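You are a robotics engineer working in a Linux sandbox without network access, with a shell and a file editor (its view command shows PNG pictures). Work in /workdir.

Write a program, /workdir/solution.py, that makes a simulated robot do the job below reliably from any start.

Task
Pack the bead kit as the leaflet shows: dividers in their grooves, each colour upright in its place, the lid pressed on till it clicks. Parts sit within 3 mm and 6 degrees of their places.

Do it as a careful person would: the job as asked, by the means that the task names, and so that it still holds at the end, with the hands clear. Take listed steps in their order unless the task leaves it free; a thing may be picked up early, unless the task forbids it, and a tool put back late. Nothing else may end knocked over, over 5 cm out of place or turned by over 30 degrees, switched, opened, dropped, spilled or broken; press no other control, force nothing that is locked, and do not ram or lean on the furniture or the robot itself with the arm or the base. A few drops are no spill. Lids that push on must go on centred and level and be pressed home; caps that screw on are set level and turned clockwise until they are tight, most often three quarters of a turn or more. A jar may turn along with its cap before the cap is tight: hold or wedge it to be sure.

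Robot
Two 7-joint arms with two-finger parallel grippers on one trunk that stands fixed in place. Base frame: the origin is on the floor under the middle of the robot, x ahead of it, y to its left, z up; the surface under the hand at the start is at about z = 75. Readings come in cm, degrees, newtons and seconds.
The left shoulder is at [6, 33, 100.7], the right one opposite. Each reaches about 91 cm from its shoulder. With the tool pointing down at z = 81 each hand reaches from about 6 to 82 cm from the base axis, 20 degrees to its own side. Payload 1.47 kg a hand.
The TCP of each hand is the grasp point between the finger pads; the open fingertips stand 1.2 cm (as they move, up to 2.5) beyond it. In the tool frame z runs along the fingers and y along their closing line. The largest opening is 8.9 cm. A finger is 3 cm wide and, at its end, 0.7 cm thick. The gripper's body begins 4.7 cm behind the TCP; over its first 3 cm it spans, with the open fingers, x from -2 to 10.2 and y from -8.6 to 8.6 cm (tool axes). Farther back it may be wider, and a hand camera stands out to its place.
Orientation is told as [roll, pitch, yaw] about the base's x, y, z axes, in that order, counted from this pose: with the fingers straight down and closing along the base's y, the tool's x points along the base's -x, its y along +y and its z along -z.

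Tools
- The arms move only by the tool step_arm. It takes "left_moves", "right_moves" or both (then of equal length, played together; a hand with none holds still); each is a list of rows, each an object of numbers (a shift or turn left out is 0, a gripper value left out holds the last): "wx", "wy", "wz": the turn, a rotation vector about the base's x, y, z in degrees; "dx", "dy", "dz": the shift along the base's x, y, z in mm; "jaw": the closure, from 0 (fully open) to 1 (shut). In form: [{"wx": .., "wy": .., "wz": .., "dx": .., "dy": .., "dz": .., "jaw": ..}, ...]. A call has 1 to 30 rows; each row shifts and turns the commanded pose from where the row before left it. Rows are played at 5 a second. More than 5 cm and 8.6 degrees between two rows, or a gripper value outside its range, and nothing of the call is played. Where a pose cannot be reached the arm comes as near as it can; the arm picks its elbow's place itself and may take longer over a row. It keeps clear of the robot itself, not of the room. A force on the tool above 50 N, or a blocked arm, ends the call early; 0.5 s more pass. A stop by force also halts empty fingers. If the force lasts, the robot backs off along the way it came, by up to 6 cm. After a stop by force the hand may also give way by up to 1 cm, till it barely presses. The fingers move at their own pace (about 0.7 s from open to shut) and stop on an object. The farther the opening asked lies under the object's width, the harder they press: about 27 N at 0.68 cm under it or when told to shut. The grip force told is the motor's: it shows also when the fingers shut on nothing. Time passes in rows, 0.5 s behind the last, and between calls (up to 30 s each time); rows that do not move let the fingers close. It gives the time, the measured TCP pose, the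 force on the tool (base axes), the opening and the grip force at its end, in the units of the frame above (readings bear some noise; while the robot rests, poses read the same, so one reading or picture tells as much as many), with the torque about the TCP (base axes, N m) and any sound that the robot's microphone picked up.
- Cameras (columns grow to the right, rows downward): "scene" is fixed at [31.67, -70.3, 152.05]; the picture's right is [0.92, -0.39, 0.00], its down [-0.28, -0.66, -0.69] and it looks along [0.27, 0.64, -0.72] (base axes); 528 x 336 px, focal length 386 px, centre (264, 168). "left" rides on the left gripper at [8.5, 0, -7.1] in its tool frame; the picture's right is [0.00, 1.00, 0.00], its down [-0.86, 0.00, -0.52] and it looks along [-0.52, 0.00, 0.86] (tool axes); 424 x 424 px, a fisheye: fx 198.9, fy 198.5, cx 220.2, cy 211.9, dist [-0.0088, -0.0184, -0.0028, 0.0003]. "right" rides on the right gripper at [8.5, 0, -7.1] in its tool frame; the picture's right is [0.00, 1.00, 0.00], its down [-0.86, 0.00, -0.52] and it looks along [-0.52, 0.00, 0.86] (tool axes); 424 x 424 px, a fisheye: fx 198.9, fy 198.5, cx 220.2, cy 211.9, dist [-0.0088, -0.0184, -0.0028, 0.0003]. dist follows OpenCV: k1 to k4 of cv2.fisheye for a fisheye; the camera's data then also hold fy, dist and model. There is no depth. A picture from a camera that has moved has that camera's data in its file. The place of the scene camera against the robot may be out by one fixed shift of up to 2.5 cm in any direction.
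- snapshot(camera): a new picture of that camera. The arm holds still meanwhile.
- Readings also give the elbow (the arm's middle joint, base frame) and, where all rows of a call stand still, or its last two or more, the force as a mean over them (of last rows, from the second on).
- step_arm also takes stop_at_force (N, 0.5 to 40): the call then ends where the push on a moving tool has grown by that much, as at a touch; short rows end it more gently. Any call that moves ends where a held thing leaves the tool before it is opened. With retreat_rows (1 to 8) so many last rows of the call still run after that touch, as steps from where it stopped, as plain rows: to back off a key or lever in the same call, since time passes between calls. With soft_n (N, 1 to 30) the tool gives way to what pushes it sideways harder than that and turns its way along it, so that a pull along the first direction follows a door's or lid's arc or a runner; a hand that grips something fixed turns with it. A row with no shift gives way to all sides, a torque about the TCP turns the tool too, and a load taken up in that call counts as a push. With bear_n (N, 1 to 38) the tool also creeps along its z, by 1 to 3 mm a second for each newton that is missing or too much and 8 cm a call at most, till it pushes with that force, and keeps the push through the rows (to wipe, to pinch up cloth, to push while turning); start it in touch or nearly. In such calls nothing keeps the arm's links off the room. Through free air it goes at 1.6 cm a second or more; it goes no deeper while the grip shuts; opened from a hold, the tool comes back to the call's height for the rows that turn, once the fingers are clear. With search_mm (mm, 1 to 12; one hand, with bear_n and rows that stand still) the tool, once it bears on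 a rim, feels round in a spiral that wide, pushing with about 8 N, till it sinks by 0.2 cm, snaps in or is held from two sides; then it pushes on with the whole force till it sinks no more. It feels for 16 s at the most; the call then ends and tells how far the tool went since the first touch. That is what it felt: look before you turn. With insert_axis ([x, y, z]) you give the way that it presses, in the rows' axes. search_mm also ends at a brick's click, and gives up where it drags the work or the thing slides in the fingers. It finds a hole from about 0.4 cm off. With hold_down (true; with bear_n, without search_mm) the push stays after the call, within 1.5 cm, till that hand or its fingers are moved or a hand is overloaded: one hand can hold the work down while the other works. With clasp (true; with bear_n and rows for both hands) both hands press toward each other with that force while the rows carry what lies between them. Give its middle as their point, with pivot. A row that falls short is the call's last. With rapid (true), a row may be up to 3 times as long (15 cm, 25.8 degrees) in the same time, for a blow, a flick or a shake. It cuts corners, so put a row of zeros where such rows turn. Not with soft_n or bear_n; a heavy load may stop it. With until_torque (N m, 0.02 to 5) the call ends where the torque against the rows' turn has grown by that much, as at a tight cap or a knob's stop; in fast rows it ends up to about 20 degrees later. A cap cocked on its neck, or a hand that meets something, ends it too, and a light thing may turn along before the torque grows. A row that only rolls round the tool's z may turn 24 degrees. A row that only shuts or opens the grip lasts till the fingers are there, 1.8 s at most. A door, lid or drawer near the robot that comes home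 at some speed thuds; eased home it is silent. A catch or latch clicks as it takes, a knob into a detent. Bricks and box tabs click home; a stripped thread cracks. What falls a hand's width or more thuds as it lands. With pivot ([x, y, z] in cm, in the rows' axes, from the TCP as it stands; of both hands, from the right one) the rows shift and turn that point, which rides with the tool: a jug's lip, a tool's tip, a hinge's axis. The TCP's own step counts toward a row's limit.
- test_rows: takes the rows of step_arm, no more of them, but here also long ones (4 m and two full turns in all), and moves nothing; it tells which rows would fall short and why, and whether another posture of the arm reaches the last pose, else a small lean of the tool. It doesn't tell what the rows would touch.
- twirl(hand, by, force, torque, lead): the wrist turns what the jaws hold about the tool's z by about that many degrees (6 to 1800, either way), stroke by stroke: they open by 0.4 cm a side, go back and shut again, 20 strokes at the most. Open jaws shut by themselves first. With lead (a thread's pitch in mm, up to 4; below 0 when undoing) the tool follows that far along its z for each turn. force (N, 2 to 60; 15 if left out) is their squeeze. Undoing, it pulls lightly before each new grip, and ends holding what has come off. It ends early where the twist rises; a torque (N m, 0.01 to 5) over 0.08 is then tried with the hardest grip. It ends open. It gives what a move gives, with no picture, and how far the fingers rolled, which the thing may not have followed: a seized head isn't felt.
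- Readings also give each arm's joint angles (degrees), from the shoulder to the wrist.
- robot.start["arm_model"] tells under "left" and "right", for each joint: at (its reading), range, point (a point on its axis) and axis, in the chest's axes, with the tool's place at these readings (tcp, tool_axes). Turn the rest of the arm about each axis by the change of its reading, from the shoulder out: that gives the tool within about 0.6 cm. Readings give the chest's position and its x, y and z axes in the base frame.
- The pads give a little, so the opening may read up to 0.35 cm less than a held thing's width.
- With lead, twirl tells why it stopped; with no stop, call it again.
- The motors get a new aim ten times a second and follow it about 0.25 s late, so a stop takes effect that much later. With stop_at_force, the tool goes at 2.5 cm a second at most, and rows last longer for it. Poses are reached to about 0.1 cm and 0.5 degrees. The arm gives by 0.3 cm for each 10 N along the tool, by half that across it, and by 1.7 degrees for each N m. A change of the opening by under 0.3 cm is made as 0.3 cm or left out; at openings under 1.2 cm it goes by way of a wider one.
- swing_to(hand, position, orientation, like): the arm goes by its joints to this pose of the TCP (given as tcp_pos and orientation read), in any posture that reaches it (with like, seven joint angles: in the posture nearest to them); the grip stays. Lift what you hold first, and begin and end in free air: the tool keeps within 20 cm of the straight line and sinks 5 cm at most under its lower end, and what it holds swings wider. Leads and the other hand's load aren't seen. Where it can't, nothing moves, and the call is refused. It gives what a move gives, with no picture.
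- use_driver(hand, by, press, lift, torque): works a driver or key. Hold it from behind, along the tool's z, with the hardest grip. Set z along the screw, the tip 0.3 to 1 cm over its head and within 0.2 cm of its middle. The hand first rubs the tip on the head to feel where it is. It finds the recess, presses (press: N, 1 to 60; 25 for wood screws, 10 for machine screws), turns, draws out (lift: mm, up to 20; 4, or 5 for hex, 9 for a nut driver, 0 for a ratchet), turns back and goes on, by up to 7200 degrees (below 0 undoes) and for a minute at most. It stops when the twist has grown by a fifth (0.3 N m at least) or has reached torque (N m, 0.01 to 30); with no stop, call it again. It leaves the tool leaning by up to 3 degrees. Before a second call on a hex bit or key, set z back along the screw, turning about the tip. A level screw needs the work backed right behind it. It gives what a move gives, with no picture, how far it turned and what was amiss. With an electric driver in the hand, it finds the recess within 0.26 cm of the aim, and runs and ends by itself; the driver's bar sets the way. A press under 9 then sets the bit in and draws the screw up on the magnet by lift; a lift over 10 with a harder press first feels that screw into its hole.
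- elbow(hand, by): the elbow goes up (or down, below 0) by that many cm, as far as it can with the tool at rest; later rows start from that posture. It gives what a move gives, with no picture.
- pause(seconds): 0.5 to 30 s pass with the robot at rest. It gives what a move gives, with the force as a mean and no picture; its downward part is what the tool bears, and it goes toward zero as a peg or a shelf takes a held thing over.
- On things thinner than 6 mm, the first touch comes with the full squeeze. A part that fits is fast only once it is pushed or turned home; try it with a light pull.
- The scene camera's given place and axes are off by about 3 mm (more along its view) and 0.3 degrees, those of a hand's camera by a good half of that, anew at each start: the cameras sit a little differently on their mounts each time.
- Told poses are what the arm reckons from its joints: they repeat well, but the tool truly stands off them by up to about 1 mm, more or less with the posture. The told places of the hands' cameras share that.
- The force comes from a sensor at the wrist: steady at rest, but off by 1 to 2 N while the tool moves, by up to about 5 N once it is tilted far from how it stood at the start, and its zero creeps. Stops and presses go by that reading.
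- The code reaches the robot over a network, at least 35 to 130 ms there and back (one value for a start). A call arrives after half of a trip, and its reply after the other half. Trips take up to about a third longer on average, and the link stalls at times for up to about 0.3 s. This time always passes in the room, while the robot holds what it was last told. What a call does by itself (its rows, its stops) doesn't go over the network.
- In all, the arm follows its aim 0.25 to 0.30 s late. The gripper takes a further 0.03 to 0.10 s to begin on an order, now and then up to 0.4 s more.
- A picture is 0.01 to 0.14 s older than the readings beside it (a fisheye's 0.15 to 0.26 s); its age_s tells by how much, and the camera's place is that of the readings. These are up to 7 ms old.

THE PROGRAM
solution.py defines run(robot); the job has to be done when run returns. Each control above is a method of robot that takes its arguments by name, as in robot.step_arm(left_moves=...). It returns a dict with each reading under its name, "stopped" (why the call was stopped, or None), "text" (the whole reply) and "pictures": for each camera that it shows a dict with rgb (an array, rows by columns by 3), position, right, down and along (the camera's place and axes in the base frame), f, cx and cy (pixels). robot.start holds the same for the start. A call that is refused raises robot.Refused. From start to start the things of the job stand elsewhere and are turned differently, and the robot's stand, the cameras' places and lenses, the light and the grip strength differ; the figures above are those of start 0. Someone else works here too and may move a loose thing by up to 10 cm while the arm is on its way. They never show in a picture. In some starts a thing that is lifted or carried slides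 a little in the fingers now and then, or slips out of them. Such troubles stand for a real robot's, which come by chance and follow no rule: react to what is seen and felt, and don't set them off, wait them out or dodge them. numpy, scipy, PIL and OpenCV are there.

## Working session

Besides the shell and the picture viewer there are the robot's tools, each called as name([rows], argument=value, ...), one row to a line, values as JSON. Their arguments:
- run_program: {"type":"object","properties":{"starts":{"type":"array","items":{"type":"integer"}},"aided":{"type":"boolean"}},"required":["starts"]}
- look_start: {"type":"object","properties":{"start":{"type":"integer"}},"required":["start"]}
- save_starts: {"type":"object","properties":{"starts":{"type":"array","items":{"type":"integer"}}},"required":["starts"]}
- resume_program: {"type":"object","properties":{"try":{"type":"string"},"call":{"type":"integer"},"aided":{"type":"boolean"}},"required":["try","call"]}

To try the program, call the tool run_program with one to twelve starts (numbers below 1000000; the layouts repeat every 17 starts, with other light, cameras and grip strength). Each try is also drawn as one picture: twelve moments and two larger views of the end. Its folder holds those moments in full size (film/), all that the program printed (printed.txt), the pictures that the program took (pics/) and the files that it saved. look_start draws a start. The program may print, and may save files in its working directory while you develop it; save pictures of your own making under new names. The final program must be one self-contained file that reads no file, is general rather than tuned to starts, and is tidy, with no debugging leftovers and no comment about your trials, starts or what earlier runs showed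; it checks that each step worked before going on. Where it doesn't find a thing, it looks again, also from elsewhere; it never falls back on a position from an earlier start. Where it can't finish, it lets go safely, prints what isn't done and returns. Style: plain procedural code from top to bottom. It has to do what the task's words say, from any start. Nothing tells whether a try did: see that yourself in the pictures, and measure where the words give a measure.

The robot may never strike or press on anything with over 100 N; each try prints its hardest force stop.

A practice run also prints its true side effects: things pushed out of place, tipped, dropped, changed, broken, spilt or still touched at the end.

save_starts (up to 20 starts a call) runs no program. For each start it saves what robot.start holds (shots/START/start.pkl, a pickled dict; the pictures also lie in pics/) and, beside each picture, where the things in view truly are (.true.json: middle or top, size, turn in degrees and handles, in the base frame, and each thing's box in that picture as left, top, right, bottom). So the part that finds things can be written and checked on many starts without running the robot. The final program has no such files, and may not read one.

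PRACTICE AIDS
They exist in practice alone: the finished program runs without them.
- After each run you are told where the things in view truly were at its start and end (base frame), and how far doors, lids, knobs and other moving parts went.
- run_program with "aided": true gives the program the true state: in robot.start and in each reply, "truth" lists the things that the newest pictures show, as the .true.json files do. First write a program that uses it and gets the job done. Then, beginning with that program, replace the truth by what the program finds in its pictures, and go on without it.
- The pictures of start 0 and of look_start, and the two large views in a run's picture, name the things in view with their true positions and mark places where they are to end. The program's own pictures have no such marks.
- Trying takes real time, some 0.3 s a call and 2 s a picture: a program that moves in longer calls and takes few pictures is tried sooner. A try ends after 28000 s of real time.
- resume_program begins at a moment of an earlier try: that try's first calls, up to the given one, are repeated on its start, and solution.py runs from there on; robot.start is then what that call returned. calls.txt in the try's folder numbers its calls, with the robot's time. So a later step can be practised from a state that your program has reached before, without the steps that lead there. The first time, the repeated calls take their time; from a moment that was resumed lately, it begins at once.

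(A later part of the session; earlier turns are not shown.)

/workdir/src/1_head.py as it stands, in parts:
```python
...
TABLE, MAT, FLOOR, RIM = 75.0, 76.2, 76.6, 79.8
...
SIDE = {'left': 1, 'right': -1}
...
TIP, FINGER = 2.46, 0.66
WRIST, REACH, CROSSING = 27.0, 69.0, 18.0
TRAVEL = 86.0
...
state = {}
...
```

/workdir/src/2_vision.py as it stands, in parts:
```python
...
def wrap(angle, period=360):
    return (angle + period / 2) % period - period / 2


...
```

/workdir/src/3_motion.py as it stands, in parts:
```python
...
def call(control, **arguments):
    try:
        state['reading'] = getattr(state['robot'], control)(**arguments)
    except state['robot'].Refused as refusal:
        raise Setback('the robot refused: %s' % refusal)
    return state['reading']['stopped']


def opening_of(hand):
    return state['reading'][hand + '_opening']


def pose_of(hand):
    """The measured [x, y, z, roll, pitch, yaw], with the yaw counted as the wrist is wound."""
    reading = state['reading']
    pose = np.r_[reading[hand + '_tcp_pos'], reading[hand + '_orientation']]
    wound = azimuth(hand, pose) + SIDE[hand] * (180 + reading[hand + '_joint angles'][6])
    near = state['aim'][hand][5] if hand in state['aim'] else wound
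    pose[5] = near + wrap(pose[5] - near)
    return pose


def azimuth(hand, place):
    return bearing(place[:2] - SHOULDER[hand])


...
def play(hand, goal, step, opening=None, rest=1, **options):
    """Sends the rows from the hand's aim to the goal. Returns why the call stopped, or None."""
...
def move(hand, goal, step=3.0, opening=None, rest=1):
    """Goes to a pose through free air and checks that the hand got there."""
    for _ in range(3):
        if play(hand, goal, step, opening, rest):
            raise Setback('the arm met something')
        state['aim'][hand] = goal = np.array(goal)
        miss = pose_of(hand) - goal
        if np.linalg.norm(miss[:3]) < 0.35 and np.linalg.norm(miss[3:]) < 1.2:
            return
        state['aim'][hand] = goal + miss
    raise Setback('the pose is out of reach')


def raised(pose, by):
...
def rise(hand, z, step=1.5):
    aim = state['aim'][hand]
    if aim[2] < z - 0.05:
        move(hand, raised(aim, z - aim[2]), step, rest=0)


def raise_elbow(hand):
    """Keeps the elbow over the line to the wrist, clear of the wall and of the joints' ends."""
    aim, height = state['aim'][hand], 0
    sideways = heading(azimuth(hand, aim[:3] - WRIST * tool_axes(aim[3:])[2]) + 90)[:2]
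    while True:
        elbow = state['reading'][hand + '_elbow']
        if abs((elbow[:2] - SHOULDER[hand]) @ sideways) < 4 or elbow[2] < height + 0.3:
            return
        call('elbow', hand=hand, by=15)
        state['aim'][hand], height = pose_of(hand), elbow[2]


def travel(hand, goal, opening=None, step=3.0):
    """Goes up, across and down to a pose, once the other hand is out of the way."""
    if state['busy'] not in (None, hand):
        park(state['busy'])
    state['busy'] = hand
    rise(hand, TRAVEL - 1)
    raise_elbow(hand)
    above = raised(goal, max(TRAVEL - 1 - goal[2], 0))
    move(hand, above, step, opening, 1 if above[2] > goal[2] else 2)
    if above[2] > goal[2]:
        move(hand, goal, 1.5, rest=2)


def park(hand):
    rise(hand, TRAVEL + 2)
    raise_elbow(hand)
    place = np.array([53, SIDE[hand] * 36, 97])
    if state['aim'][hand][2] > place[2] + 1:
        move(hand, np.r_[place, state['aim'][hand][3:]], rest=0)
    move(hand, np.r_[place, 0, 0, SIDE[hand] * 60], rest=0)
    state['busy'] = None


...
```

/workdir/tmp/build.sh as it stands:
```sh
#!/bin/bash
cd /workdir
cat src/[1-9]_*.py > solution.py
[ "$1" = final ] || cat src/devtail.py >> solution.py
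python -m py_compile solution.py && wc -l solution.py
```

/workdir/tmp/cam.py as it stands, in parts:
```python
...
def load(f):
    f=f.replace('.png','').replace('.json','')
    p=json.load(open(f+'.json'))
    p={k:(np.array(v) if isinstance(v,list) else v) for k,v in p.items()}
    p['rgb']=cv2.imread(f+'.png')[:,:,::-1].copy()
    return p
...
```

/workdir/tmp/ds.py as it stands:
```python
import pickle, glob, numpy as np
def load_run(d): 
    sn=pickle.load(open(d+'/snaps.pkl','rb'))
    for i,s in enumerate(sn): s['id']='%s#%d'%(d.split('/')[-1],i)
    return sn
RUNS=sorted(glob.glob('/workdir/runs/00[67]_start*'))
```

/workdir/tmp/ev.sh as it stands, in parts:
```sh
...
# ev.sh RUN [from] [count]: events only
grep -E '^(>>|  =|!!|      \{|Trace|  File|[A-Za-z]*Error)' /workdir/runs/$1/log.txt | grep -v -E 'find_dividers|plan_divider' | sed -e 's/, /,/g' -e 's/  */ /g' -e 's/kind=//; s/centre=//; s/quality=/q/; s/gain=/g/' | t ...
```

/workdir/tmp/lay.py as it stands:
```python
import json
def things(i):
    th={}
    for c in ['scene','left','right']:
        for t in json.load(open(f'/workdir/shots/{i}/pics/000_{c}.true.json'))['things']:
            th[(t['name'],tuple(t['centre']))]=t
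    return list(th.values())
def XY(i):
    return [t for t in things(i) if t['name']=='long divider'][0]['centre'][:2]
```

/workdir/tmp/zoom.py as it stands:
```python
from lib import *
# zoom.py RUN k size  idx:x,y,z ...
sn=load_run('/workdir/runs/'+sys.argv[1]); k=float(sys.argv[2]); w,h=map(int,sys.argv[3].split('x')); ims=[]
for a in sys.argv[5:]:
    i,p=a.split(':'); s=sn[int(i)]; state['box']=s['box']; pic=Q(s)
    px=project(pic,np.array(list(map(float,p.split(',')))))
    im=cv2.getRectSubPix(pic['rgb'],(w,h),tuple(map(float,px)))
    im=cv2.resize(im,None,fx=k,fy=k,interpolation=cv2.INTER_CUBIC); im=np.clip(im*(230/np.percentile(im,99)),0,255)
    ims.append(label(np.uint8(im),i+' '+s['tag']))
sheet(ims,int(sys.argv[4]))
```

```bash
cd /workdir
python - <<'E'
p='src/3_motion.py'; s=open(p).read()
a=s.index('def raise_elbow'); b=s.index('def travel(')
s=s[:a]+'''def straighten(hand):
    """Swings a twisted arm back to elbow up, where it is clear of the wall and reaches best."""
    if abs(state['reading'][hand + '_joint angles'][2]) < 35:
        return
    pose = state['aim'][hand].copy()
    pose[1:3] = SIDE[hand] * max(SIDE[hand] * pose[1], 8), max(pose[2], TRAVEL + 6)
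    play(hand, pose, 2.0, rest=0)
    way = SIDE[hand] * azimuth(hand, pose)
    wrist = np.clip(SIDE[hand] * pose[5] - way - 180, -170, 170)
    call('swing_to', hand=hand, position=pose[:3].tolist(), orientation=wrap(pose[3:]).tolist(),
         like=[-float(way), 15, 0, 110, 0, 55, float(wrist)])
    state['aim'][hand] = pose_of(hand)


'''+s[b:]
s=s.replace("raise_elbow(hand)","straighten(hand)")
s=s.replace("place = np.array([53, SIDE[hand] * 36, 97])","place = np.array([58, SIDE[hand] * 35, 94])")
s=s.replace('''        state['aim'][hand] = goal + miss
    raise''','''        state['aim'][hand] = goal + miss
        if abs(state['reading'][hand + '_joint angles'][0]) > 170:
            straighten(hand)
    raise''')
s=s.replace('''    rise(hand, TRAVEL + 2)
    straighten(hand)
    place = np.array([58, SIDE[hand] * 35, 94])
    if state['aim'][hand][2] > place[2] + 1:
        move(hand, np.r_[place, state['aim'][hand][3:]], rest=0)
    move(hand, np.r_[place, 0, 0, SIDE[hand] * 60], rest=0)
''','''    rise(hand, TRAVEL + 2)
    straighten(hand)
    place = np.array([58, SIDE[hand] * 35, 94])
    if abs(state['aim'][hand][1]) > abs(place[1]):
        move(hand, np.r_[place, state['aim'][hand][3:]], rest=0)
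    move(hand, np.r_[place, 0, 0, SIDE[hand] * 60], rest=0)
''')
open(p,'w').write(s)
E
python - <<'E'
import pickle,sys
sys.path.insert(0,'/workdir/tmp')
import lay
for i in range(17):
    s=pickle.load(open(f'/workdir/shots/{i}/start.pkl','rb'))
    print(i, lay.XY(i), s['left_tcp_pos'], s['left_orientation'][2], s['left_joint angles'][2], s['left_joint angles'][6], '|', s['right_tcp_pos'], s['right_orientation'][2], s['right_joint angles'][2], s['right_joint angles'][6])
E
```

```text
0 [73.5, -10.0] [45.52, 8.43, 101.89] 0.1 4.0 -148.2 | [41.67, -20.27, 107.01] 0.0 -46.1 -139.1
1 [63.5, -10.0] [38.27, 8.3, 107.54] 0.0 -0.3 -142.5 | [42.65, -31.01, 103.66] 0.0 -46.7 -153.2
2 [63.5, 5.0] [42.01, 19.33, 106.93] -0.1 -14.8 -154.9 | [43.14, -16.73, 106.28] 0.0 -49.7 -139.5
3 [68.5, -5.0] [44.54, 12.61, 104.3] 0.0 -22.7 -149.0 | [41.69, -20.09, 106.62] 0.0 -46.4 -139.0
4 [58.5, -10.0] [38.37, 7.86, 111.15] 0.1 -1.6 -141.8 | [41.93, -33.08, 107.71] 0.0 45.4 153.7
5 [68.5, 10.0] [40.98, 21.46, 108.43] 0.0 -47.2 -135.9 | [50.7, -8.35, 109.81] 0.0 22.6 -149.1
6 [58.5, 10.0] [42.95, 31.72, 100.24] 0.0 48.5 159.0 | [46.08, -4.25, 101.58] -0.1 5.9 -144.1
7 [63.5, 0.0] [37.33, 11.76, 111.15] 0.0 -14.5 -141.2 | [42.39, -18.59, 105.59] 0.0 -48.5 -138.9
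8 [68.5, 5.0] [41.16, 21.26, 102.61] 0.1 -16.5 -155.7 | [44.21, -13.66, 100.15] 0.0 -24.6 -149.4
9 [58.5, 0.0] [43.38, 16.1, 103.08] 0.0 -13.8 -152.7 | [36.37, -14.51, 110.28] 0.0 -20.0 -140.1
10 [63.5, -10.0] [44.53, 12.6, 103.78] 0.1 -22.6 -149.0 | [43.66, -31.55, 102.0] 0.0 -50.9 -153.3
11 [73.5, 10.0] [29.84, 65.19, 105.29] 0.0 -16.7 130.7 | [38.27, -8.42, 110.71] -0.1 -6.0 -141.3
12 [73.5, -10.0] [38.68, 5.79, 110.91] 0.1 6.1 -141.1 | [41.27, -20.91, 105.86] 0.0 -46.1 -138.8
13 [63.5, 0.0] [41.83, 19.7, 108.66] 0.1 -14.4 -155.1 | [42.93, -17.29, 103.13] 0.1 -49.6 -139.8
14 [63.5, -5.0] [44.57, 12.62, 102.19] 0.1 -22.5 -149.2 | [41.56, -20.31, 107.98] 0.1 -45.5 -139.4
15 [68.5, 0.0] [34.59, 18.31, 111.22] 0.1 -18.4 -142.2 | [41.49, -20.5, 104.29] 0.0 -47.4 -138.3
16 [63.5, 0.0] [42.83, 17.55, 102.38] 0.0 -14.5 -153.6 | [36.81, -13.23, 110.33] 0.1 -20.1 -139.7
```

```bash
cd /workdir; python - <<'E'
p='src/3_motion.py'; s=open(p).read()
s=s.replace('''    near = state['aim'][hand][5] if hand in state['aim'] else wound
    pose[5] = near + wrap(pose[5] - near)
''','''    pose[5] = wound + wrap(pose[5] - wound)
''')
s=s.replace('''    place = np.array([58, SIDE[hand] * 35, 94])
    if abs(state['aim'][hand][1]) > abs(place[1]):
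        move(hand, np.r_[place, state['aim'][hand][3:]], rest=0)
''','''    aim, place = state['aim'][hand], np.array([58, SIDE[hand] * 35, 94])
    if abs(aim[1]) > abs(place[1]):
        move(hand, np.r_[(aim[:3] + place) / 2, aim[3:]], rest=0)
''')
open(p,'w').write(s)
E
cat src/1_head.py src/2_vision.py src/3_motion.py > solution.py; cat >> solution.py <<'E'
def show(h, tag):
    r = state['reading']
    print(tag, h[0], '%.0f' % r['time_s'], r[h+'_tcp_pos'], r[h+'_joint angles'], r[h+'_elbow'], r['stopped'] or '')
def run(robot):
    state.update(robot=robot, reading=robot.start, aim={}, views={}, busy=None, held=None)
    for hand in SIDE: state['aim'][hand] = pose_of(hand)
    for h in SIDE: park(h); show(h, 'park')
    for h in SIDE:
        for z, yaw in ((86, 0), (93, SIDE[h] * 90)):
            travel(h, np.r_[60, 0, z, 0, 0, yaw]); out = []
            for r in (69, 70, 70.5, 71, 71.5):
                g = np.r_[6 + (r * r - 33 * 33) ** .5, 0, z, 0, 0, yaw]
                play(h, g, 1.0, rest=2); out.append('%.2f' % np.linalg.norm(pose_of(h)[:3] - g[:3]))
                state['aim'][h] = pose_of(h)
            show(h, str(out))
    park(h); show(h, 'park')
E
```

```text
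(no output)
```

run_program(starts=[6], aided=true)

```text
start 6: the program ran to its end; ended at 64 s after 31 calls; force stops 0; side effects: none; picture: runs/018_start6/film.png
truly, at the start (base frame, cm): long divider middle [58.5, 10.0, 77.2], turned -90.0 degrees; short divider middle [52.0, 28.5, 77.2], turned 0.0 degrees; short divider middle [52.0, 32.5, 77.2], turned 0.0 degrees; short divider middle [52.0, 36.5, 77.2], turned 0.0 degrees; short divider middle [52.0, 40.5, 77.2], turned 0.0 degrees; pony bead pack middle [44.0, -27.9, 76.5], turned -51.0 degrees; pony bead pack middle [61.1, 43.7, 77.7], turned -71.0 degrees; pony bead pack middle [50.9, -8.7, 77.7], turned -112.0 degrees; pony bead pack middle [29.7, 35.1, 77.7], turned -69.0 degrees; elastic cord reel middle [54.1, -24.7, 77.7], turned 103.0 degrees; elastic cord reel middle [42.6, 43.6, 77.7], turned 122.0 degrees; pony bead pack middle [33.3, 43.3, 77.7], turned 125.0 degrees; pony bead pack middle [41.6, -6.7, 77.7], turned -54.0 degrees; pony bead pack middle [41.8, -18.3, 77.7], turned -45.0 degrees; pony bead pack middle [60.8, -13.9, 77.7], turned -153.0 degrees; bead kit lid middle [35.8, 10.0, 78.0], turned -90.0 degrees
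truly, at the end (base frame, cm): long divider middle [58.5, 10.0, 77.2], turned -90.0 degrees; short divider middle [52.0, 28.5, 77.2], turned 0.0 degrees; short divider middle [52.0, 32.5, 77.2], turned 0.0 degrees; short divider middle [52.0, 36.5, 77.2], turned 0.0 degrees; short divider middle [52.0, 40.5, 77.2], turned 0.0 degrees; pony bead pack middle [44.0, -27.9, 76.5], turned -51.0 degrees; pony bead pack middle [61.1, 43.7, 77.7], turned -71.0 degrees; pony bead pack middle [50.9, -8.7, 77.7], turned -112.0 degrees; pony bead pack middle [29.7, 35.1, 77.7], turned -69.0 degrees; elastic cord reel middle [54.1, -24.7, 77.7], turned 103.0 degrees; elastic cord reel middle [42.6, 43.6, 77.7], turned 122.0 degrees; pony bead pack middle [33.3, 43.3, 77.7], turned 125.0 degrees; pony bead pack middle [41.6, -6.7, 77.7], turned -54.0 degrees; pony bead pack middle [41.8, -18.3, 77.7], turned -45.0 degrees; pony bead pack middle [60.8, -13.9, 77.7], turned -153.0 degrees; bead kit lid middle [35.8, 10.0, 78.0], turned -90.0 degrees
park l 11 [58.14, 35.14, 93.77] [-27.5, 12.5, 27.2, 107.9, -6.5, 61.0, -117.8] [16.79, 35.89, 128.31] 
park r 14 [57.96, -34.98, 94.05] [9.0, 11.3, -12.2, 107.7, 3.0, 61.5, -124.2] [16.8, -32.39, 128.4] 
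['0.34', '0.06', '0.06', '0.09', '0.08'] l 25 [69.45, 0.07, 85.98] [18.4, 67.4, 30.9, 33.5, -28.5, 83.1, -145.3] [32.5, 21.39, 107.81] 
['0.12', '0.10', '0.24', '0.77', '1.26'] l 35 [68.19, 0.22, 93.0] [23.7, 63.8, 17.3, 25.4, -15.1, 91.5, -58.8] [31.51, 20.08, 109.11] 
['0.09', '0.13', '0.09', '0.11', '0.10'] r 50 [69.33, -0.01, 86.01] [25.8, 64.1, 5.5, 35.7, -5.4, 80.1, -150.8] [31.6, -20.1, 108.8] 
['0.08', '0.09', '0.29', '0.84', '1.33'] r 61 [68.1, -0.1, 92.97] [29.1, 65.5, -6.1, 21.5, 5.3, 93.0, -63.1] [31.5, -19.38, 108.09] 
park r 64 [57.87, -34.87, 93.91] [2.6, 11.2, -5.1, 107.8, 1.4, 61.6, -123.5] [16.81, -33.0, 128.4]
```

```bash
cd /workdir; python - <<'E'
p='src/3_motion.py'; s=open(p).read()
s=s.replace('''         like=[-float(way), 15, 0, 110, 0, 55, float(wrist)])
''','''         like=[-float(way), 15, 0, 110, 0, 55, float(wrist)])
    call('pause', seconds=0.5)
''')
open(p,'w').write(s)
p='src/1_head.py'; s=open(p).read()
s=s.replace("27.0, 69.0, 18.0","27.0, 69.8, 18.0")
open(p,'w').write(s)
E
tmp/build.sh
```

```text
1257 solution.py
```

run_program(starts=[12,7,1,6], aided=true)

```text
start 12: the program ran to its end; ended at 850 s after 578 calls; force stops 0; side effects: none; picture: runs/019_start12/film.png
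truly, at the start (base frame, cm): long divider middle [73.5, -10.0, 77.2], turned -90.0 degrees; short divider middle [67.0, 8.5, 77.2], turned 0.0 degrees; short divider middle [67.0, 12.5, 77.2], turned 0.0 degrees; short divider middle [67.0, 16.5, 77.2], turned 0.0 degrees; short divider middle [67.0, 20.5, 77.2], turned 0.0 degrees; pony bead pack middle [72.2, -44.0, 77.7], turned 55.0 degrees; pony bead pack middle [55.0, 10.8, 77.7], turned -100.0 degrees; pony bead pack middle [70.5, -28.5, 77.7], turned -90.0 degrees; pony bead pack middle [47.1, 18.8, 77.7], turned -84.0 degrees; elastic cord reel middle [53.6, -42.7, 77.7], turned -77.0 degrees; elastic cord reel middle [61.9, 25.6, 77.7], turned 124.0 degrees; pony bead pack middle [54.7, 25.1, 77.7], turned -98.0 degrees; pony bead pack middle [59.1, -26.7, 77.7], turned 162.0 degrees; pony bead pack middle [50.3, -32.6, 77.7], turned 39.0 degrees; pony bead pack middle [71.0, -37.2, 77.7], turned 101.0 degrees; bead kit lid middle [50.8, -10.0, 78.0], turned -90.0 degrees
truly, at the end (base frame, cm): long divider middle [64.0, -10.0, 77.6], turned -90.0 degrees; short divider middle [64.1, -2.6, 77.6], turned 0.0 degrees; short divider middle [64.1, -7.5, 77.6], turned 0.0 degrees; short divider middle [64.1, -12.4, 77.6], turned 0.0 degrees; short divider middle [64.1, -17.3, 77.6], turned 0.0 degrees; pony bead pack middle [66.6, -0.2, 78.1], turned 97.0 degrees; pony bead pack middle [66.6, -5.1, 78.1], turned -110.0 degrees; pony bead pack middle [66.6, -10.0, 78.1], turned -60.0 degrees; pony bead pack middle [66.5, -14.9, 78.1], turned -103.0 degrees; elastic cord reel middle [66.5, -19.8, 78.1], turned -32.0 degrees; elastic cord reel middle [61.6, -0.3, 78.1], turned 95.0 degrees; pony bead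 pack middle [61.7, -5.0, 78.1], turned -127.0 degrees; pony bead pack middle [61.6, -10.0, 78.1], turned -177.0 degrees; pony bead pack middle [61.7, -15.0, 78.1], turned 69.0 degrees; pony bead pack middle [61.5, -19.9, 78.1], turned 145.0 degrees; bead kit lid middle [64.0, -10.0, 80.4], turned -90.0 degrees
lid: the lid is not where it was.
The kit is packed and its lid has clicked.
elbow 43.5 time 850 pics 92

start 7: the program ran to its end; ended at 1367 s after 849 calls; force stops 0; side effects: none; picture: runs/019_start7/film.png
truly, at the start (base frame, cm): long divider middle [63.5, 0.0, 77.2], turned -90.0 degrees; short divider middle [57.0, 18.5, 77.2], turned 0.0 degrees; short divider middle [57.0, 22.5, 77.2], turned 0.0 degrees; short divider middle [57.0, 26.5, 77.2], turned 0.0 degrees; short divider middle [57.0, 30.5, 77.2], turned 0.0 degrees; pony bead pack middle [47.3, -32.6, 77.7], turned 147.0 degrees; pony bead pack middle [39.4, 16.4, 77.7], turned 16.0 degrees; pony bead pack middle [59.4, -19.9, 77.7], turned 149.0 degrees; pony bead pack middle [36.4, 21.7, 77.7], turned -161.0 degrees; elastic cord reel middle [41.0, -27.3, 77.7], turned 66.0 degrees; elastic cord reel middle [37.5, 33.1, 77.7], turned -111.0 degrees; pony bead pack middle [70.1, 30.3, 76.6], turned -95.0 degrees; pony bead pack middle [50.7, -16.4, 77.7], turned -52.0 degrees; pony bead pack middle [61.8, -33.5, 77.7], turned -154.0 degrees; pony bead pack middle [66.3, -15.5, 77.7], turned -105.0 degrees; bead kit lid middle [40.8, 0.0, 78.0], turned -90.0 degrees
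truly, at the end (base frame, cm): long divider middle [54.0, -0.1, 77.6], turned -90.0 degrees; short divider middle [54.0, 7.3, 77.6], turned 0.0 degrees; short divider middle [54.0, 2.3, 77.6], turned 0.0 degrees; short divider middle [54.0, -2.6, 77.6], turned 0.0 degrees; short divider middle [54.0, -7.4, 77.6], turned 0.0 degrees; pony bead pack middle [56.4, 9.7, 78.1], turned 177.0 degrees; pony bead pack middle [56.5, 4.7, 78.1], turned 6.0 degrees; pony bead pack middle [56.5, -0.1, 78.1], turned 169.0 degrees; pony bead pack middle [56.4, -5.1, 78.1], turned -171.0 degrees; elastic cord reel middle [56.3, -9.9, 78.1], turned 56.0 degrees; elastic cord reel middle [51.6, 9.6, 78.1], turned -146.0 degrees; pony bead pack middle [70.1, 30.3, 76.6], turned -95.0 degrees; pony bead pack middle [50.7, -16.4, 77.7], turned -52.0 degrees; pony bead pack middle [61.8, -33.5, 77.7], turned -154.0 degrees; pony bead pack middle [66.3, -15.5, 77.7], turned -105.0 degrees; bead kit lid middle [40.8, 0.0, 78.0], turned -90.0 degrees
cell 7 (pink): it is not where it was.
cell 7 (pink): it is nowhere to be seen.
cell 7 (pink): it is nowhere to be seen.
cell 7 (pink): it is nowhere to be seen.
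cell 7 (pink): it is nowhere to be seen.
cell 7 (pink): it is not where it was.
Not done: cell 7 (pink), cell 8 (purple), cell 9 (blue), cell 10 (teal), check of cell 10, check of cell 5, check of cell 4, check of cell 9, check of cell 8, check of cell 3, check of cell 2, check of cell 7, check of cell 6, check of cell 1, lid
elbow 40.7 time 1367 pics 243

start 1: the program ran to its end; ended at 895 s after 643 calls; force stops 0; side effects: none; picture: runs/019_start1/film.png
truly, at the start (base frame, cm): long divider middle [63.5, -10.0, 77.2], turned -90.0 degrees; short divider middle [57.0, 8.5, 77.2], turned 0.0 degrees; short divider middle [57.0, 12.5, 77.2], turned 0.0 degrees; short divider middle [57.0, 16.5, 77.2], turned 0.0 degrees; short divider middle [57.0, 20.5, 77.2], turned 0.0 degrees; pony bead pack middle [40.1, -35.3, 77.7], turned -19.0 degrees; pony bead pack middle [34.7, 8.1, 77.7], turned -96.0 degrees; pony bead pack middle [48.8, -30.1, 77.7], turned 10.0 degrees; pony bead pack middle [55.1, 29.3, 76.6], turned -179.0 degrees; elastic cord reel middle [45.0, -41.3, 77.7], turned -145.0 degrees; elastic cord reel middle [48.6, 16.4, 77.7], turned -162.0 degrees; pony bead pack middle [42.8, 21.9, 77.7], turned 164.0 degrees; pony bead pack middle [40.2, -28.0, 77.7], turned 63.0 degrees; pony bead pack middle [63.4, -44.4, 77.7], turned 20.0 degrees; pony bead pack middle [66.3, -32.6, 77.7], turned -58.0 degrees; bead kit lid middle [40.8, -10.0, 78.0], turned -90.0 degrees
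truly, at the end (base frame, cm): long divider middle [54.0, -10.0, 77.6], turned -90.0 degrees; short divider middle [54.1, -2.7, 77.6], turned 0.0 degrees; short divider middle [54.0, -7.5, 77.6], turned 0.0 degrees; short divider middle [54.0, -12.5, 77.6], turned 0.0 degrees; short divider middle [54.1, -17.3, 77.6], turned 0.0 degrees; pony bead pack middle [56.6, -0.2, 78.1], turned 20.0 degrees; pony bead pack middle [56.5, -5.0, 78.1], turned -81.0 degrees; pony bead pack middle [56.6, -9.9, 78.1], turned 40.0 degrees; pony bead pack middle [56.6, -14.9, 78.1], turned 12.0 degrees; elastic cord reel middle [56.6, -19.8, 78.1], turned -97.0 degrees; elastic cord reel middle [51.7, -0.2, 78.1], turned -169.0 degrees; pony bead pack middle [51.7, -5.1, 78.1], turned 146.0 degrees; pony bead pack middle [51.6, -10.1, 78.1], turned 101.0 degrees; pony bead pack middle [51.7, -14.9, 78.1], turned 79.0 degrees; pony bead pack middle [51.7, -19.7, 78.1], turned -29.0 degrees; bead kit lid middle [54.1, -10.0, 80.4], turned -90.0 degrees
lid: the lid is not where it was.
The kit is packed and its lid has clicked.
elbow 43.9 time 895 pics 107

start 6: the program ran to its end; ended at 957 s after 645 calls; force stops 0; side effects: none; picture: runs/019_start6/film.png
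truly, at the start (base frame, cm): long divider middle [58.5, 10.0, 77.2], turned -90.0 degrees; short divider middle [52.0, 28.5, 77.2], turned 0.0 degrees; short divider middle [52.0, 32.5, 77.2], turned 0.0 degrees; short divider middle [52.0, 36.5, 77.2], turned 0.0 degrees; short divider middle [52.0, 40.5, 77.2], turned 0.0 degrees; pony bead pack middle [44.0, -27.9, 76.5], turned -51.0 degrees; pony bead pack middle [61.1, 43.7, 77.7], turned -71.0 degrees; pony bead pack middle [50.9, -8.7, 77.7], turned -112.0 degrees; pony bead pack middle [29.7, 35.1, 77.7], turned -69.0 degrees; elastic cord reel middle [54.1, -24.7, 77.7], turned 103.0 degrees; elastic cord reel middle [42.6, 43.6, 77.7], turned 122.0 degrees; pony bead pack middle [33.3, 43.3, 77.7], turned 125.0 degrees; pony bead pack middle [41.6, -6.7, 77.7], turned -54.0 degrees; pony bead pack middle [41.8, -18.3, 77.7], turned -45.0 degrees; pony bead pack middle [60.8, -13.9, 77.7], turned -153.0 degrees; bead kit lid middle [35.8, 10.0, 78.0], turned -90.0 degrees
truly, at the end (base frame, cm): long divider middle [49.0, 9.9, 77.6], turned -90.0 degrees; short divider middle [49.0, 17.3, 77.6], turned 0.0 degrees; short divider middle [49.0, 12.4, 77.6], turned 0.0 degrees; short divider middle [49.1, 7.5, 77.6], turned 0.0 degrees; short divider middle [49.1, 2.6, 77.6], turned 0.0 degrees; pony bead pack middle [51.5, 19.6, 78.1], turned 12.0 degrees; pony bead pack middle [51.5, 14.9, 78.1], turned -121.0 degrees; pony bead pack middle [51.5, 9.9, 78.1], turned -102.0 degrees; pony bead pack middle [51.5, 5.1, 78.1], turned -109.0 degrees; elastic cord reel middle [51.4, 0.2, 78.1], turned 132.0 degrees; elastic cord reel middle [46.5, 19.9, 78.1], turned 74.0 degrees; pony bead pack middle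 [46.6, 14.8, 78.1], turned 64.0 degrees; pony bead pack middle [46.7, 9.9, 78.1], turned -56.0 degrees; pony bead pack middle [46.6, 4.9, 78.1], turned -34.0 degrees; pony bead pack middle [46.6, 0.1, 78.1], turned -133.0 degrees; bead kit lid middle [49.0, 9.9, 80.4], turned -90.0 degrees
cell 10 (teal): the fingers are held up.
cell 10 (teal): the fingers are held up.
cell 10 (teal): the fingers are held up.
The kit is packed and its lid has clicked.
elbow 34.0 time 956 pics 95
```

```bash
cd /workdir
sh() { n=$(grep -n "$2" runs/$1/log.txt | head -1 | cut -d: -f1); sed -n "$((n)),$((n+$3))p" runs/$1/log.txt | sed -e 's/, /,/g; s/kind=//; s/centre=//; s/quality=/q/; s/gain=/g/; s/  */ /g' | cut -c1-${4:-150}; }
sh 019_start7 "put_round (6)" 16; grep -A5 note_rounds runs/019_start7/log.txt | grep -E "pink" | cut -c1-120;  grep -A11 note_rounds runs/019_start7/log.txt | grep -E "pink" |head -1| cut -c1-120; echo; sh 019_start12 ">> put_lid" 12; echo;  sh 019_start6 "stand_in_cell (., 9\|stand_in_cell (right, 9" 45
cat > tmp/sh.sh <<'E'
#!/bin/bash
# sh.sh RUN pattern count [width] [nth]
n=$(grep -n "$2" /workdir/runs/$1/log.txt | sed -n "${5:-1}p" | cut -d: -f1); sed -n "$((n)),$((n+$3))p" /workdir/runs/$1/log.txt | sed -e 's/, /,/g; s/kind=//; s/centre=//; s/quality=/q/; s/gain=/g/; s/  */ /g; s/ ey .* j7 [-0-9.]*//' | cut -c1-${4:-150}
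E
chmod +x tmp/sh.sh
```

```text
>> put_round (6)
 = note_rounds ((pic3,pic4,pic5,pic6,pic7,pic9,pic10,pic11,pic12,pic13)) -> None 
 {purple [ 50.61 -16.42 77.7 ] tilt=0 yaw=13.46 g18.89 q0.80}
 {blue [ 61.69 -33.41 77.7 ] tilt=0 yaw=11.95 g10.21 q0.79}
 {teal [ 66.18 -15.54 77.7 ] tilt=0 yaw=8.58 g13.19 q0.80}
>> survey (left,0)
 568 l [49.94,3.78,93.01] [0.0,0.1,1.4] F [0.2,-0.5,0.1] op 0.0 ey 28.2 j3 19.7 j7 -141.4 
 snap 54 left
 570 l [57.97,19.87,93.03] [0.0,0.1,20.9] F [0.0,-0.5,0.2] op 0.0 ey 31.1 j3 11.0 j7 -142.8 
 snap 55 left
 572 l [43.98,19.81,93.0] [-0.2,0.1,15.9] F [0.4,-0.8,0.0] op 0.0 ey 31.9 j3 13.0 j7 -147.5 
 snap 56 left
 575 l [48.93,34.86,93.0] [-0.1,0.1,37.3] F [0.3,-0.8,0.1] op 0.0 ey 32.97 j3 2.1 j7 -145.4 
 snap 57 left
 579 l [60.01,27.83,93.06] [0.0,0.0,164.4] F [0.3,-0.7,0.0] op 0.0 ey 31.91 j3 1.2 j7 -9.9 
 snap 58 left
>> survey (right,0)
      {kind=pink centre=[70.2  30.46 76.6 ] tilt=90 yaw=345.20 gain=1.97 quality=0.46}
>> pick_round (left, {kind=pink centre=[70.2  30.46 76.6 ] tilt=90 yaw=345.20 gain=1.97 quality=0.46})
      {kind=pink centre=[70.21 30.48 76.6 ] tilt=90 yaw=344.95 gain=1.93 quality=0.45}
>> pick_round (left, {kind=pink centre=[70.21 30.48 76.6 ] tilt=90 yaw=344.95 gain=1.93 quality=0.45})
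      {kind=pink centre=[70.2  30.46 76.6 ] tilt=90 yaw=345.20 gain=1.97 quality=0.46}

>> put_lid ()
 = find_lid ((pic3,pic4,pic5,pic6,pic7,pic9,pic10,pic11,pic12,pic13)) -> [50.64 -9.86 77.62 0. ] (0.79)
 774 r [50.61,-9.96,90.25] [0.0,0.1,-89.8] F [-0.2,-0.1,-0.4] op 4.04 ey -28.31 j3 0.5 j7 -62.8 
 snap 79 right
 = fit_outline -> ([50.16 -9.86 77.62 0.26],0.00) 
!! SETBACK in put_lid the lid is not where it was
>> let_go (right)
 775 r [50.62,-9.96,90.24] [0.0,0.1,-89.8] F [-0.5,0.0,-0.4] op 4.04 ey -28.3 j3 0.6 j7 -62.8 
>> put_lid ()
>> survey (right,0)
 778 r [59.92,-14.25,92.99] [0.0,-0.2,-15.8] F [-0.3,0.2,-0.4] op 0.0 ey -28.3 j3 2.9 j7 -144.2 
 snap 80 right
 780 r [67.97,-30.19,92.98] [-0.1,0.1,-32.5] F [-0.4,0.3,-0.5] op 0.0 ey -31.68 j3 -2.8 j7 -145.8 

>> stand_in_cell (right,9,-0.06)
 734 r [46.6,0.14,83.56] [0.1,0.0,0.0] F [-0.1,0.5,0.3] op 3.2 ey -27.59 j3 31.4 j7 -129.8 
 735 r [46.57,0.32,83.01] [0.1,0.0,0.0] F [0.1,0.6,0.1] op 3.2 ey -27.49 j3 31.1 j7 -129.2 
 736 r [46.51,0.2,82.57] [0.1,0.0,0.0] F [0.5,0.7,0.1] op 3.2 ey -27.48 j3 31.0 j7 -129.1 
 737 r [46.63,0.19,82.2] [0.1,0.0,0.0] F [0.5,0.8,0.2] op 3.2 ey -27.4 j3 30.7 j7 -129.0 
 738 r [46.67,0.23,81.54] [0.1,0.0,0.0] F [0.2,0.6,0.8] op 3.2 ey -27.29 j3 30.4 j7 -128.5 TOUCH 
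 740 r [46.66,0.23,81.54] [0.1,0.0,0.0] F [0.2,1.0,0.6] op 3.55 ey -27.29 j3 30.4 j7 -128.5 
 741 r [46.62,0.19,85.01] [0.1,0.0,0.0] F [0.2,0.4,0.1] op 3.55 ey -27.82 j3 32.2 j7 -130.5 
>> centre_in_cell (9,0.16)
 742 r [46.53,0.21,85.95] [0.1,0.0,0.0] F [0.0,0.6,0.1] op 5.44 ey -27.92 j3 32.7 j7 -130.9 
 snap 68 right
 TRUTH pony bead pack [46.5,14.8,78.1] 64.0 0
 TRUTH pony bead pack [46.5,4.9,78.1] -34.0 0
 TRUTH pony bead pack [46.7,0.1,78.1] -133.0 0
 = fit_outline -> ([48.98 9.82 79.8 -0.2 ],1.00) 
 = fit_outline -> ([46.76 0.05 79.6 0. ],1.00) 
 = fit_top (pic68,teal,[46.5 0.03 78.1 ]) -> ([46.76 0.05 78.1 ],1.00) 
>> grasp_round (right,{[46.76 0.05 78.1 ] tilt=0})
 = plan_grasp -> ([46.76 0.23 81.16 0. 0. -0.2 ],3.85,0.14) 
 744 r [46.68,0.25,84.99] [-0.1,0.0,-0.5] F [0.1,0.4,0.1] op 3.87 ey -27.77 j3 32.1 j7 -129.8 
 745 r [46.68,0.25,84.99] [-0.1,0.0,-0.5] F [0.0,0.5,-0.1] op 3.87 ey -27.77 j3 32.1 j7 -129.8 
>> feel_in (right,[46.76 0.23 81.16 0. 0. -0.2 ],1.30,0.55,0)
 747 r [46.81,0.16,83.22] [-0.1,0.0,-0.1] F [0.1,0.6,0.4] op 3.84 ey -27.59 j3 31.3 j7 -129.4 
 748 r [46.75,0.32,82.83] [-0.1,0.0,0.0] F [0.5,0.9,0.4] op 3.84 ey -27.51 j3 31.2 j7 -129.0 
 749 r [46.73,0.23,82.4] [-0.1,0.0,0.0] F [0.4,0.6,0.4] op 3.84 ey -27.41 j3 31.0 j7 -128.8 
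 750 r [46.72,0.21,82.21] [-0.1,0.0,0.0] F [0.3,0.7,1.1] op 3.87 ey -27.41 j3 30.9 j7 -128.6 TOUCH 
>> wiggle (right,[46.76 0.23 81.16 0. 0. -0.2 ],0.12)
 754 r [46.76,0.2,82.19] [0.0,-0.1,-0.5] F [-0.6,0.6,3.5] op 3.87 ey -27.4 j3 30.9 j7 -128.3 
>> wiggle (right,[46.76 0.23 81.16 0. 0. -0.2 ],0.20)
 759 r [46.82,0.25,82.15] [0.1,-0.1,-0.5] F [0.0,0.8,3.2] op 3.87 ey -27.4 j3 30.9 j7 -128.2 
>> wiggle (right,[46.76 0.23 81.16 0. 0. -0.2 ],0.20)
 764 r [46.82,0.27,82.11] [0.1,-0.2,-0.5] F [0.5,1.3,3.2] op 3.84 ey -27.4 j3 30.9 j7 -128.1 
>> wiggle (right,[46.76 0.23 81.16 0. 0. -0.2 ],0.30)
 768 r [46.81,0.24,82.15] [0.1,-0.1,-0.5] F [0.2,1.4,2.8] op 3.84 ey -27.49 j3 31.0 j7 -128.2 
!! SETBACK in grasp_round the fingers are held up
!! SETBACK in centre_in_cell the fingers are held up
!! SETBACK in put_round the fingers are held up
>> let_go (right)
 770 r [46.82,0.25,85.85] [0.2,-0.1,-0.5] F [0.5,0.4,0.2] op 3.84 ey -28.0 j3 32.9 j7 -130.2 
>> put_round (9)
>> centre_in_cell (9,0.16)
 771 r [46.51,0.02,85.82] [0.2,-0.1,-0.5] F [0.4,0.8,0.0] op 5.44 ey -28.1 j3 33.1 j7 -130.4 
 snap 69 right
 = fit_outline -> ([49.02 9.81 79.8 -0.17],1.00) 
 = fit_outline -> ([46.79 0.04 79.6 0. ],1.00) 
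 = fit_top (pic69,teal,[46.55 0.02 78.1 ]) -> ([46.79 0.04 78.1 ],1.00) 
```

```bash
cd /workdir; grep -n "snapshot" runs/019_start6/calls.txt | sed -n 13,15p; cat src/1_head.py src/2_vision.py src/3_motion.py > solution.py; cat >> solution.py <<'E'
def run(robot):
    state.update(robot=robot, reading=robot.start, aim={}, views={}, busy=None, held=None)
    for hand in SIDE: state['aim'][hand] = pose_of(hand)
    h = 'right'
    travel(h, np.r_[49, 10, 86, 0, 0, -90], opening=3.5)
    for depth in (0.15, 0.35, 0.55, 0.75, 0.95, 1.2, 1.6, 2.2):
        z = RIM - depth + TIP; out = []
        for s in (1, -1):
            move(h, np.r_[49 + s * 1.0, 10, z, 0, 0, -90], 1.0)
            play(h, np.r_[49 + s * 3.6, 10, z, 0, 0, -90], 0.12, stop_at_force=4)
            r = state['reading']; out += [r[h + '_tcp_pos'][0], r[h + '_tcp_pos'][2] - TIP - RIM, r[h + '_wrist_force'][0]]
            move(h, np.r_[49 + s * 1.0, 10, z, 0, 0, -90], 1.0)
        print(depth, np.round(out, 2), 'op', opening_of(h), 't=%.2f' % ((9.98 - (out[0] - out[3]) - opening_of(h)) / 2))
    rise(h, 88)
E
```

```text
37:37 54.6 s snapshot
39:39 59.2 s snapshot
43:43 67.0 s snapshot
```

resume_program(try="019_start6", call=39, aided=true)

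```text
start 6: the program crashed; ended at 160 s after 39 calls; force stops 0; side effects: kit case is still touched; picture: runs/020_start6/film.png
truly, at the start (base frame, cm): long divider middle [58.5, 10.0, 77.2], turned -90.0 degrees; short divider middle [52.0, 28.5, 77.2], turned 0.0 degrees; short divider middle [52.0, 32.5, 77.2], turned 0.0 degrees; short divider middle [52.0, 36.5, 77.2], turned 0.0 degrees; short divider middle [52.0, 40.5, 77.2], turned 0.0 degrees; pony bead pack middle [44.0, -27.9, 76.5], turned -51.0 degrees; pony bead pack middle [61.1, 43.7, 77.7], turned -71.0 degrees; pony bead pack middle [50.9, -8.7, 77.7], turned -112.0 degrees; pony bead pack middle [29.7, 35.1, 77.7], turned -69.0 degrees; elastic cord reel middle [54.1, -24.7, 77.7], turned 103.0 degrees; elastic cord reel middle [42.6, 43.6, 77.7], turned 122.0 degrees; pony bead pack middle [33.3, 43.3, 77.7], turned 125.0 degrees; pony bead pack middle [41.6, -6.7, 77.7], turned -54.0 degrees; pony bead pack middle [41.8, -18.3, 77.7], turned -45.0 degrees; pony bead pack middle [60.8, -13.9, 77.7], turned -153.0 degrees; bead kit lid middle [35.8, 10.0, 78.0], turned -90.0 degrees
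truly, at the end (base frame, cm): long divider middle [58.5, 10.0, 77.2], turned -90.0 degrees; short divider middle [52.0, 28.5, 77.2], turned 0.0 degrees; short divider middle [52.0, 32.5, 77.2], turned 0.0 degrees; short divider middle [52.0, 36.5, 77.2], turned 0.0 degrees; short divider middle [52.0, 40.5, 77.2], turned 0.0 degrees; pony bead pack middle [44.0, -27.9, 76.5], turned -51.0 degrees; pony bead pack middle [61.1, 43.7, 77.7], turned -71.0 degrees; pony bead pack middle [50.9, -8.7, 77.7], turned -113.0 degrees; pony bead pack middle [29.7, 35.1, 77.7], turned -69.0 degrees; elastic cord reel middle [54.1, -24.7, 77.7], turned 103.0 degrees; elastic cord reel middle [42.6, 43.6, 77.7], turned 122.0 degrees; pony bead pack middle [33.3, 43.3, 77.7], turned 125.0 degrees; pony bead pack middle [41.6, -6.7, 77.7], turned -54.0 degrees; pony bead pack middle [41.8, -18.3, 77.7], turned -45.0 degrees; pony bead pack middle [60.8, -13.9, 77.7], turned -153.0 degrees; bead kit lid middle [35.8, 10.0, 78.0], turned -90.0 degrees
0.15 [52.58 -0.11 -0.5  45.37 -0.1   1.1 ] op 3.47 t=-0.35
0.35 [52.61 -0.36 -2.3  45.43 -0.45  2.7 ] op 3.47 t=-0.33
0.55 [52.52 -0.67 -2.7  45.46 -0.66  3.  ] op 3.47 t=-0.28
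0.75 [52.6  -0.75 -2.2  45.45 -0.79  2.6 ] op 3.47 t=-0.32
0.95 [52.64 -1.02 -2.   45.42 -1.01  2.8 ] op 3.47 t=-0.35
Traceback (most recent call last):
  File "solution.py", line 718, in run
    move(h, np.r_[49 + s * 1.0, 10, z, 0, 0, -90], 1.0)
    ~~~~^^^^^^^^^^^^^^^^^^^^^^^^^^^^^^^^^^^^^^^^^^^^^^^
  File "solution.py", line 558, in move
    raise Setback('the pose is out of reach')
<run_path>.Setback: the pose is out of reach
```

```bash
cd /workdir/tmp; python - <<'E'
from lib import *
ims=[]
sn=load_run('/workdir/runs/019_start7')
idx=[i for i,s in enumerate(sn) if s['tag']=='pick_round' and i>54][:2]
print(idx)
import subprocess
subprocess.run(['python','zoom.py','019_start7','4','100x80','4']+['%d:70.1,30.3,76.6'%i for i in [54,55,56,57,58]+idx])
E
../tmp/sh.sh 019_start7 "pick_round (left, {kind=pink" 12 190
```

```text
[84, 85]
>> pick_round (left,{pink [70.2 30.46 76.6 ] tilt=90 yaw=345.20 g1.97 q0.46})
 = plan_grasp -> ([ 70.2 30.46 78.26 0. 0. -14.8 ],4.60,0.70) 
 689 r [58.03,-34.93,93.95] [-0.1,0.4,-59.9] F [0.2,0.2,0.1] op 0.0 
 692 l [67.23,19.07,85.95] [0.0,0.1,-14.8] F [0.1,-0.7,0.1] op 4.55 
 snap 84 left
 693 l [67.18,19.02,92.01] [0.0,0.1,-14.9] F [0.2,-1.1,-0.4] op 4.55 
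 694 l [67.17,18.86,92.06] [0.0,0.1,-14.8] F [0.3,-1.1,-0.2] op 4.55 swing_to 
 695 l [67.15,18.83,92.03] [0.0,0.1,-14.8] F [0.2,-1.2,-0.1] op 4.55 pause 
 697 l [70.17,30.55,84.99] [0.0,0.1,-14.8] F [0.4,-0.7,-0.1] op 4.55 
 698 l [70.21,30.49,82.4] [0.0,0.1,-14.8] F [0.0,-0.9,-0.1] op 4.55 
 snap 85 left
 = fit_round 2 {pink [70.69 30.11 76.3 ] tilt=58 yaw=-0.27 g1.17 q0.25} [-8.16 -3.74 1.05 0.96 -0.49]
 = fit_round 1 {pink [70.8 30.12 76.33] tilt=58 yaw=-1.90 g0.81 q0.25} [-6.58 -3.17 0.73 0.68 -0.31]
```

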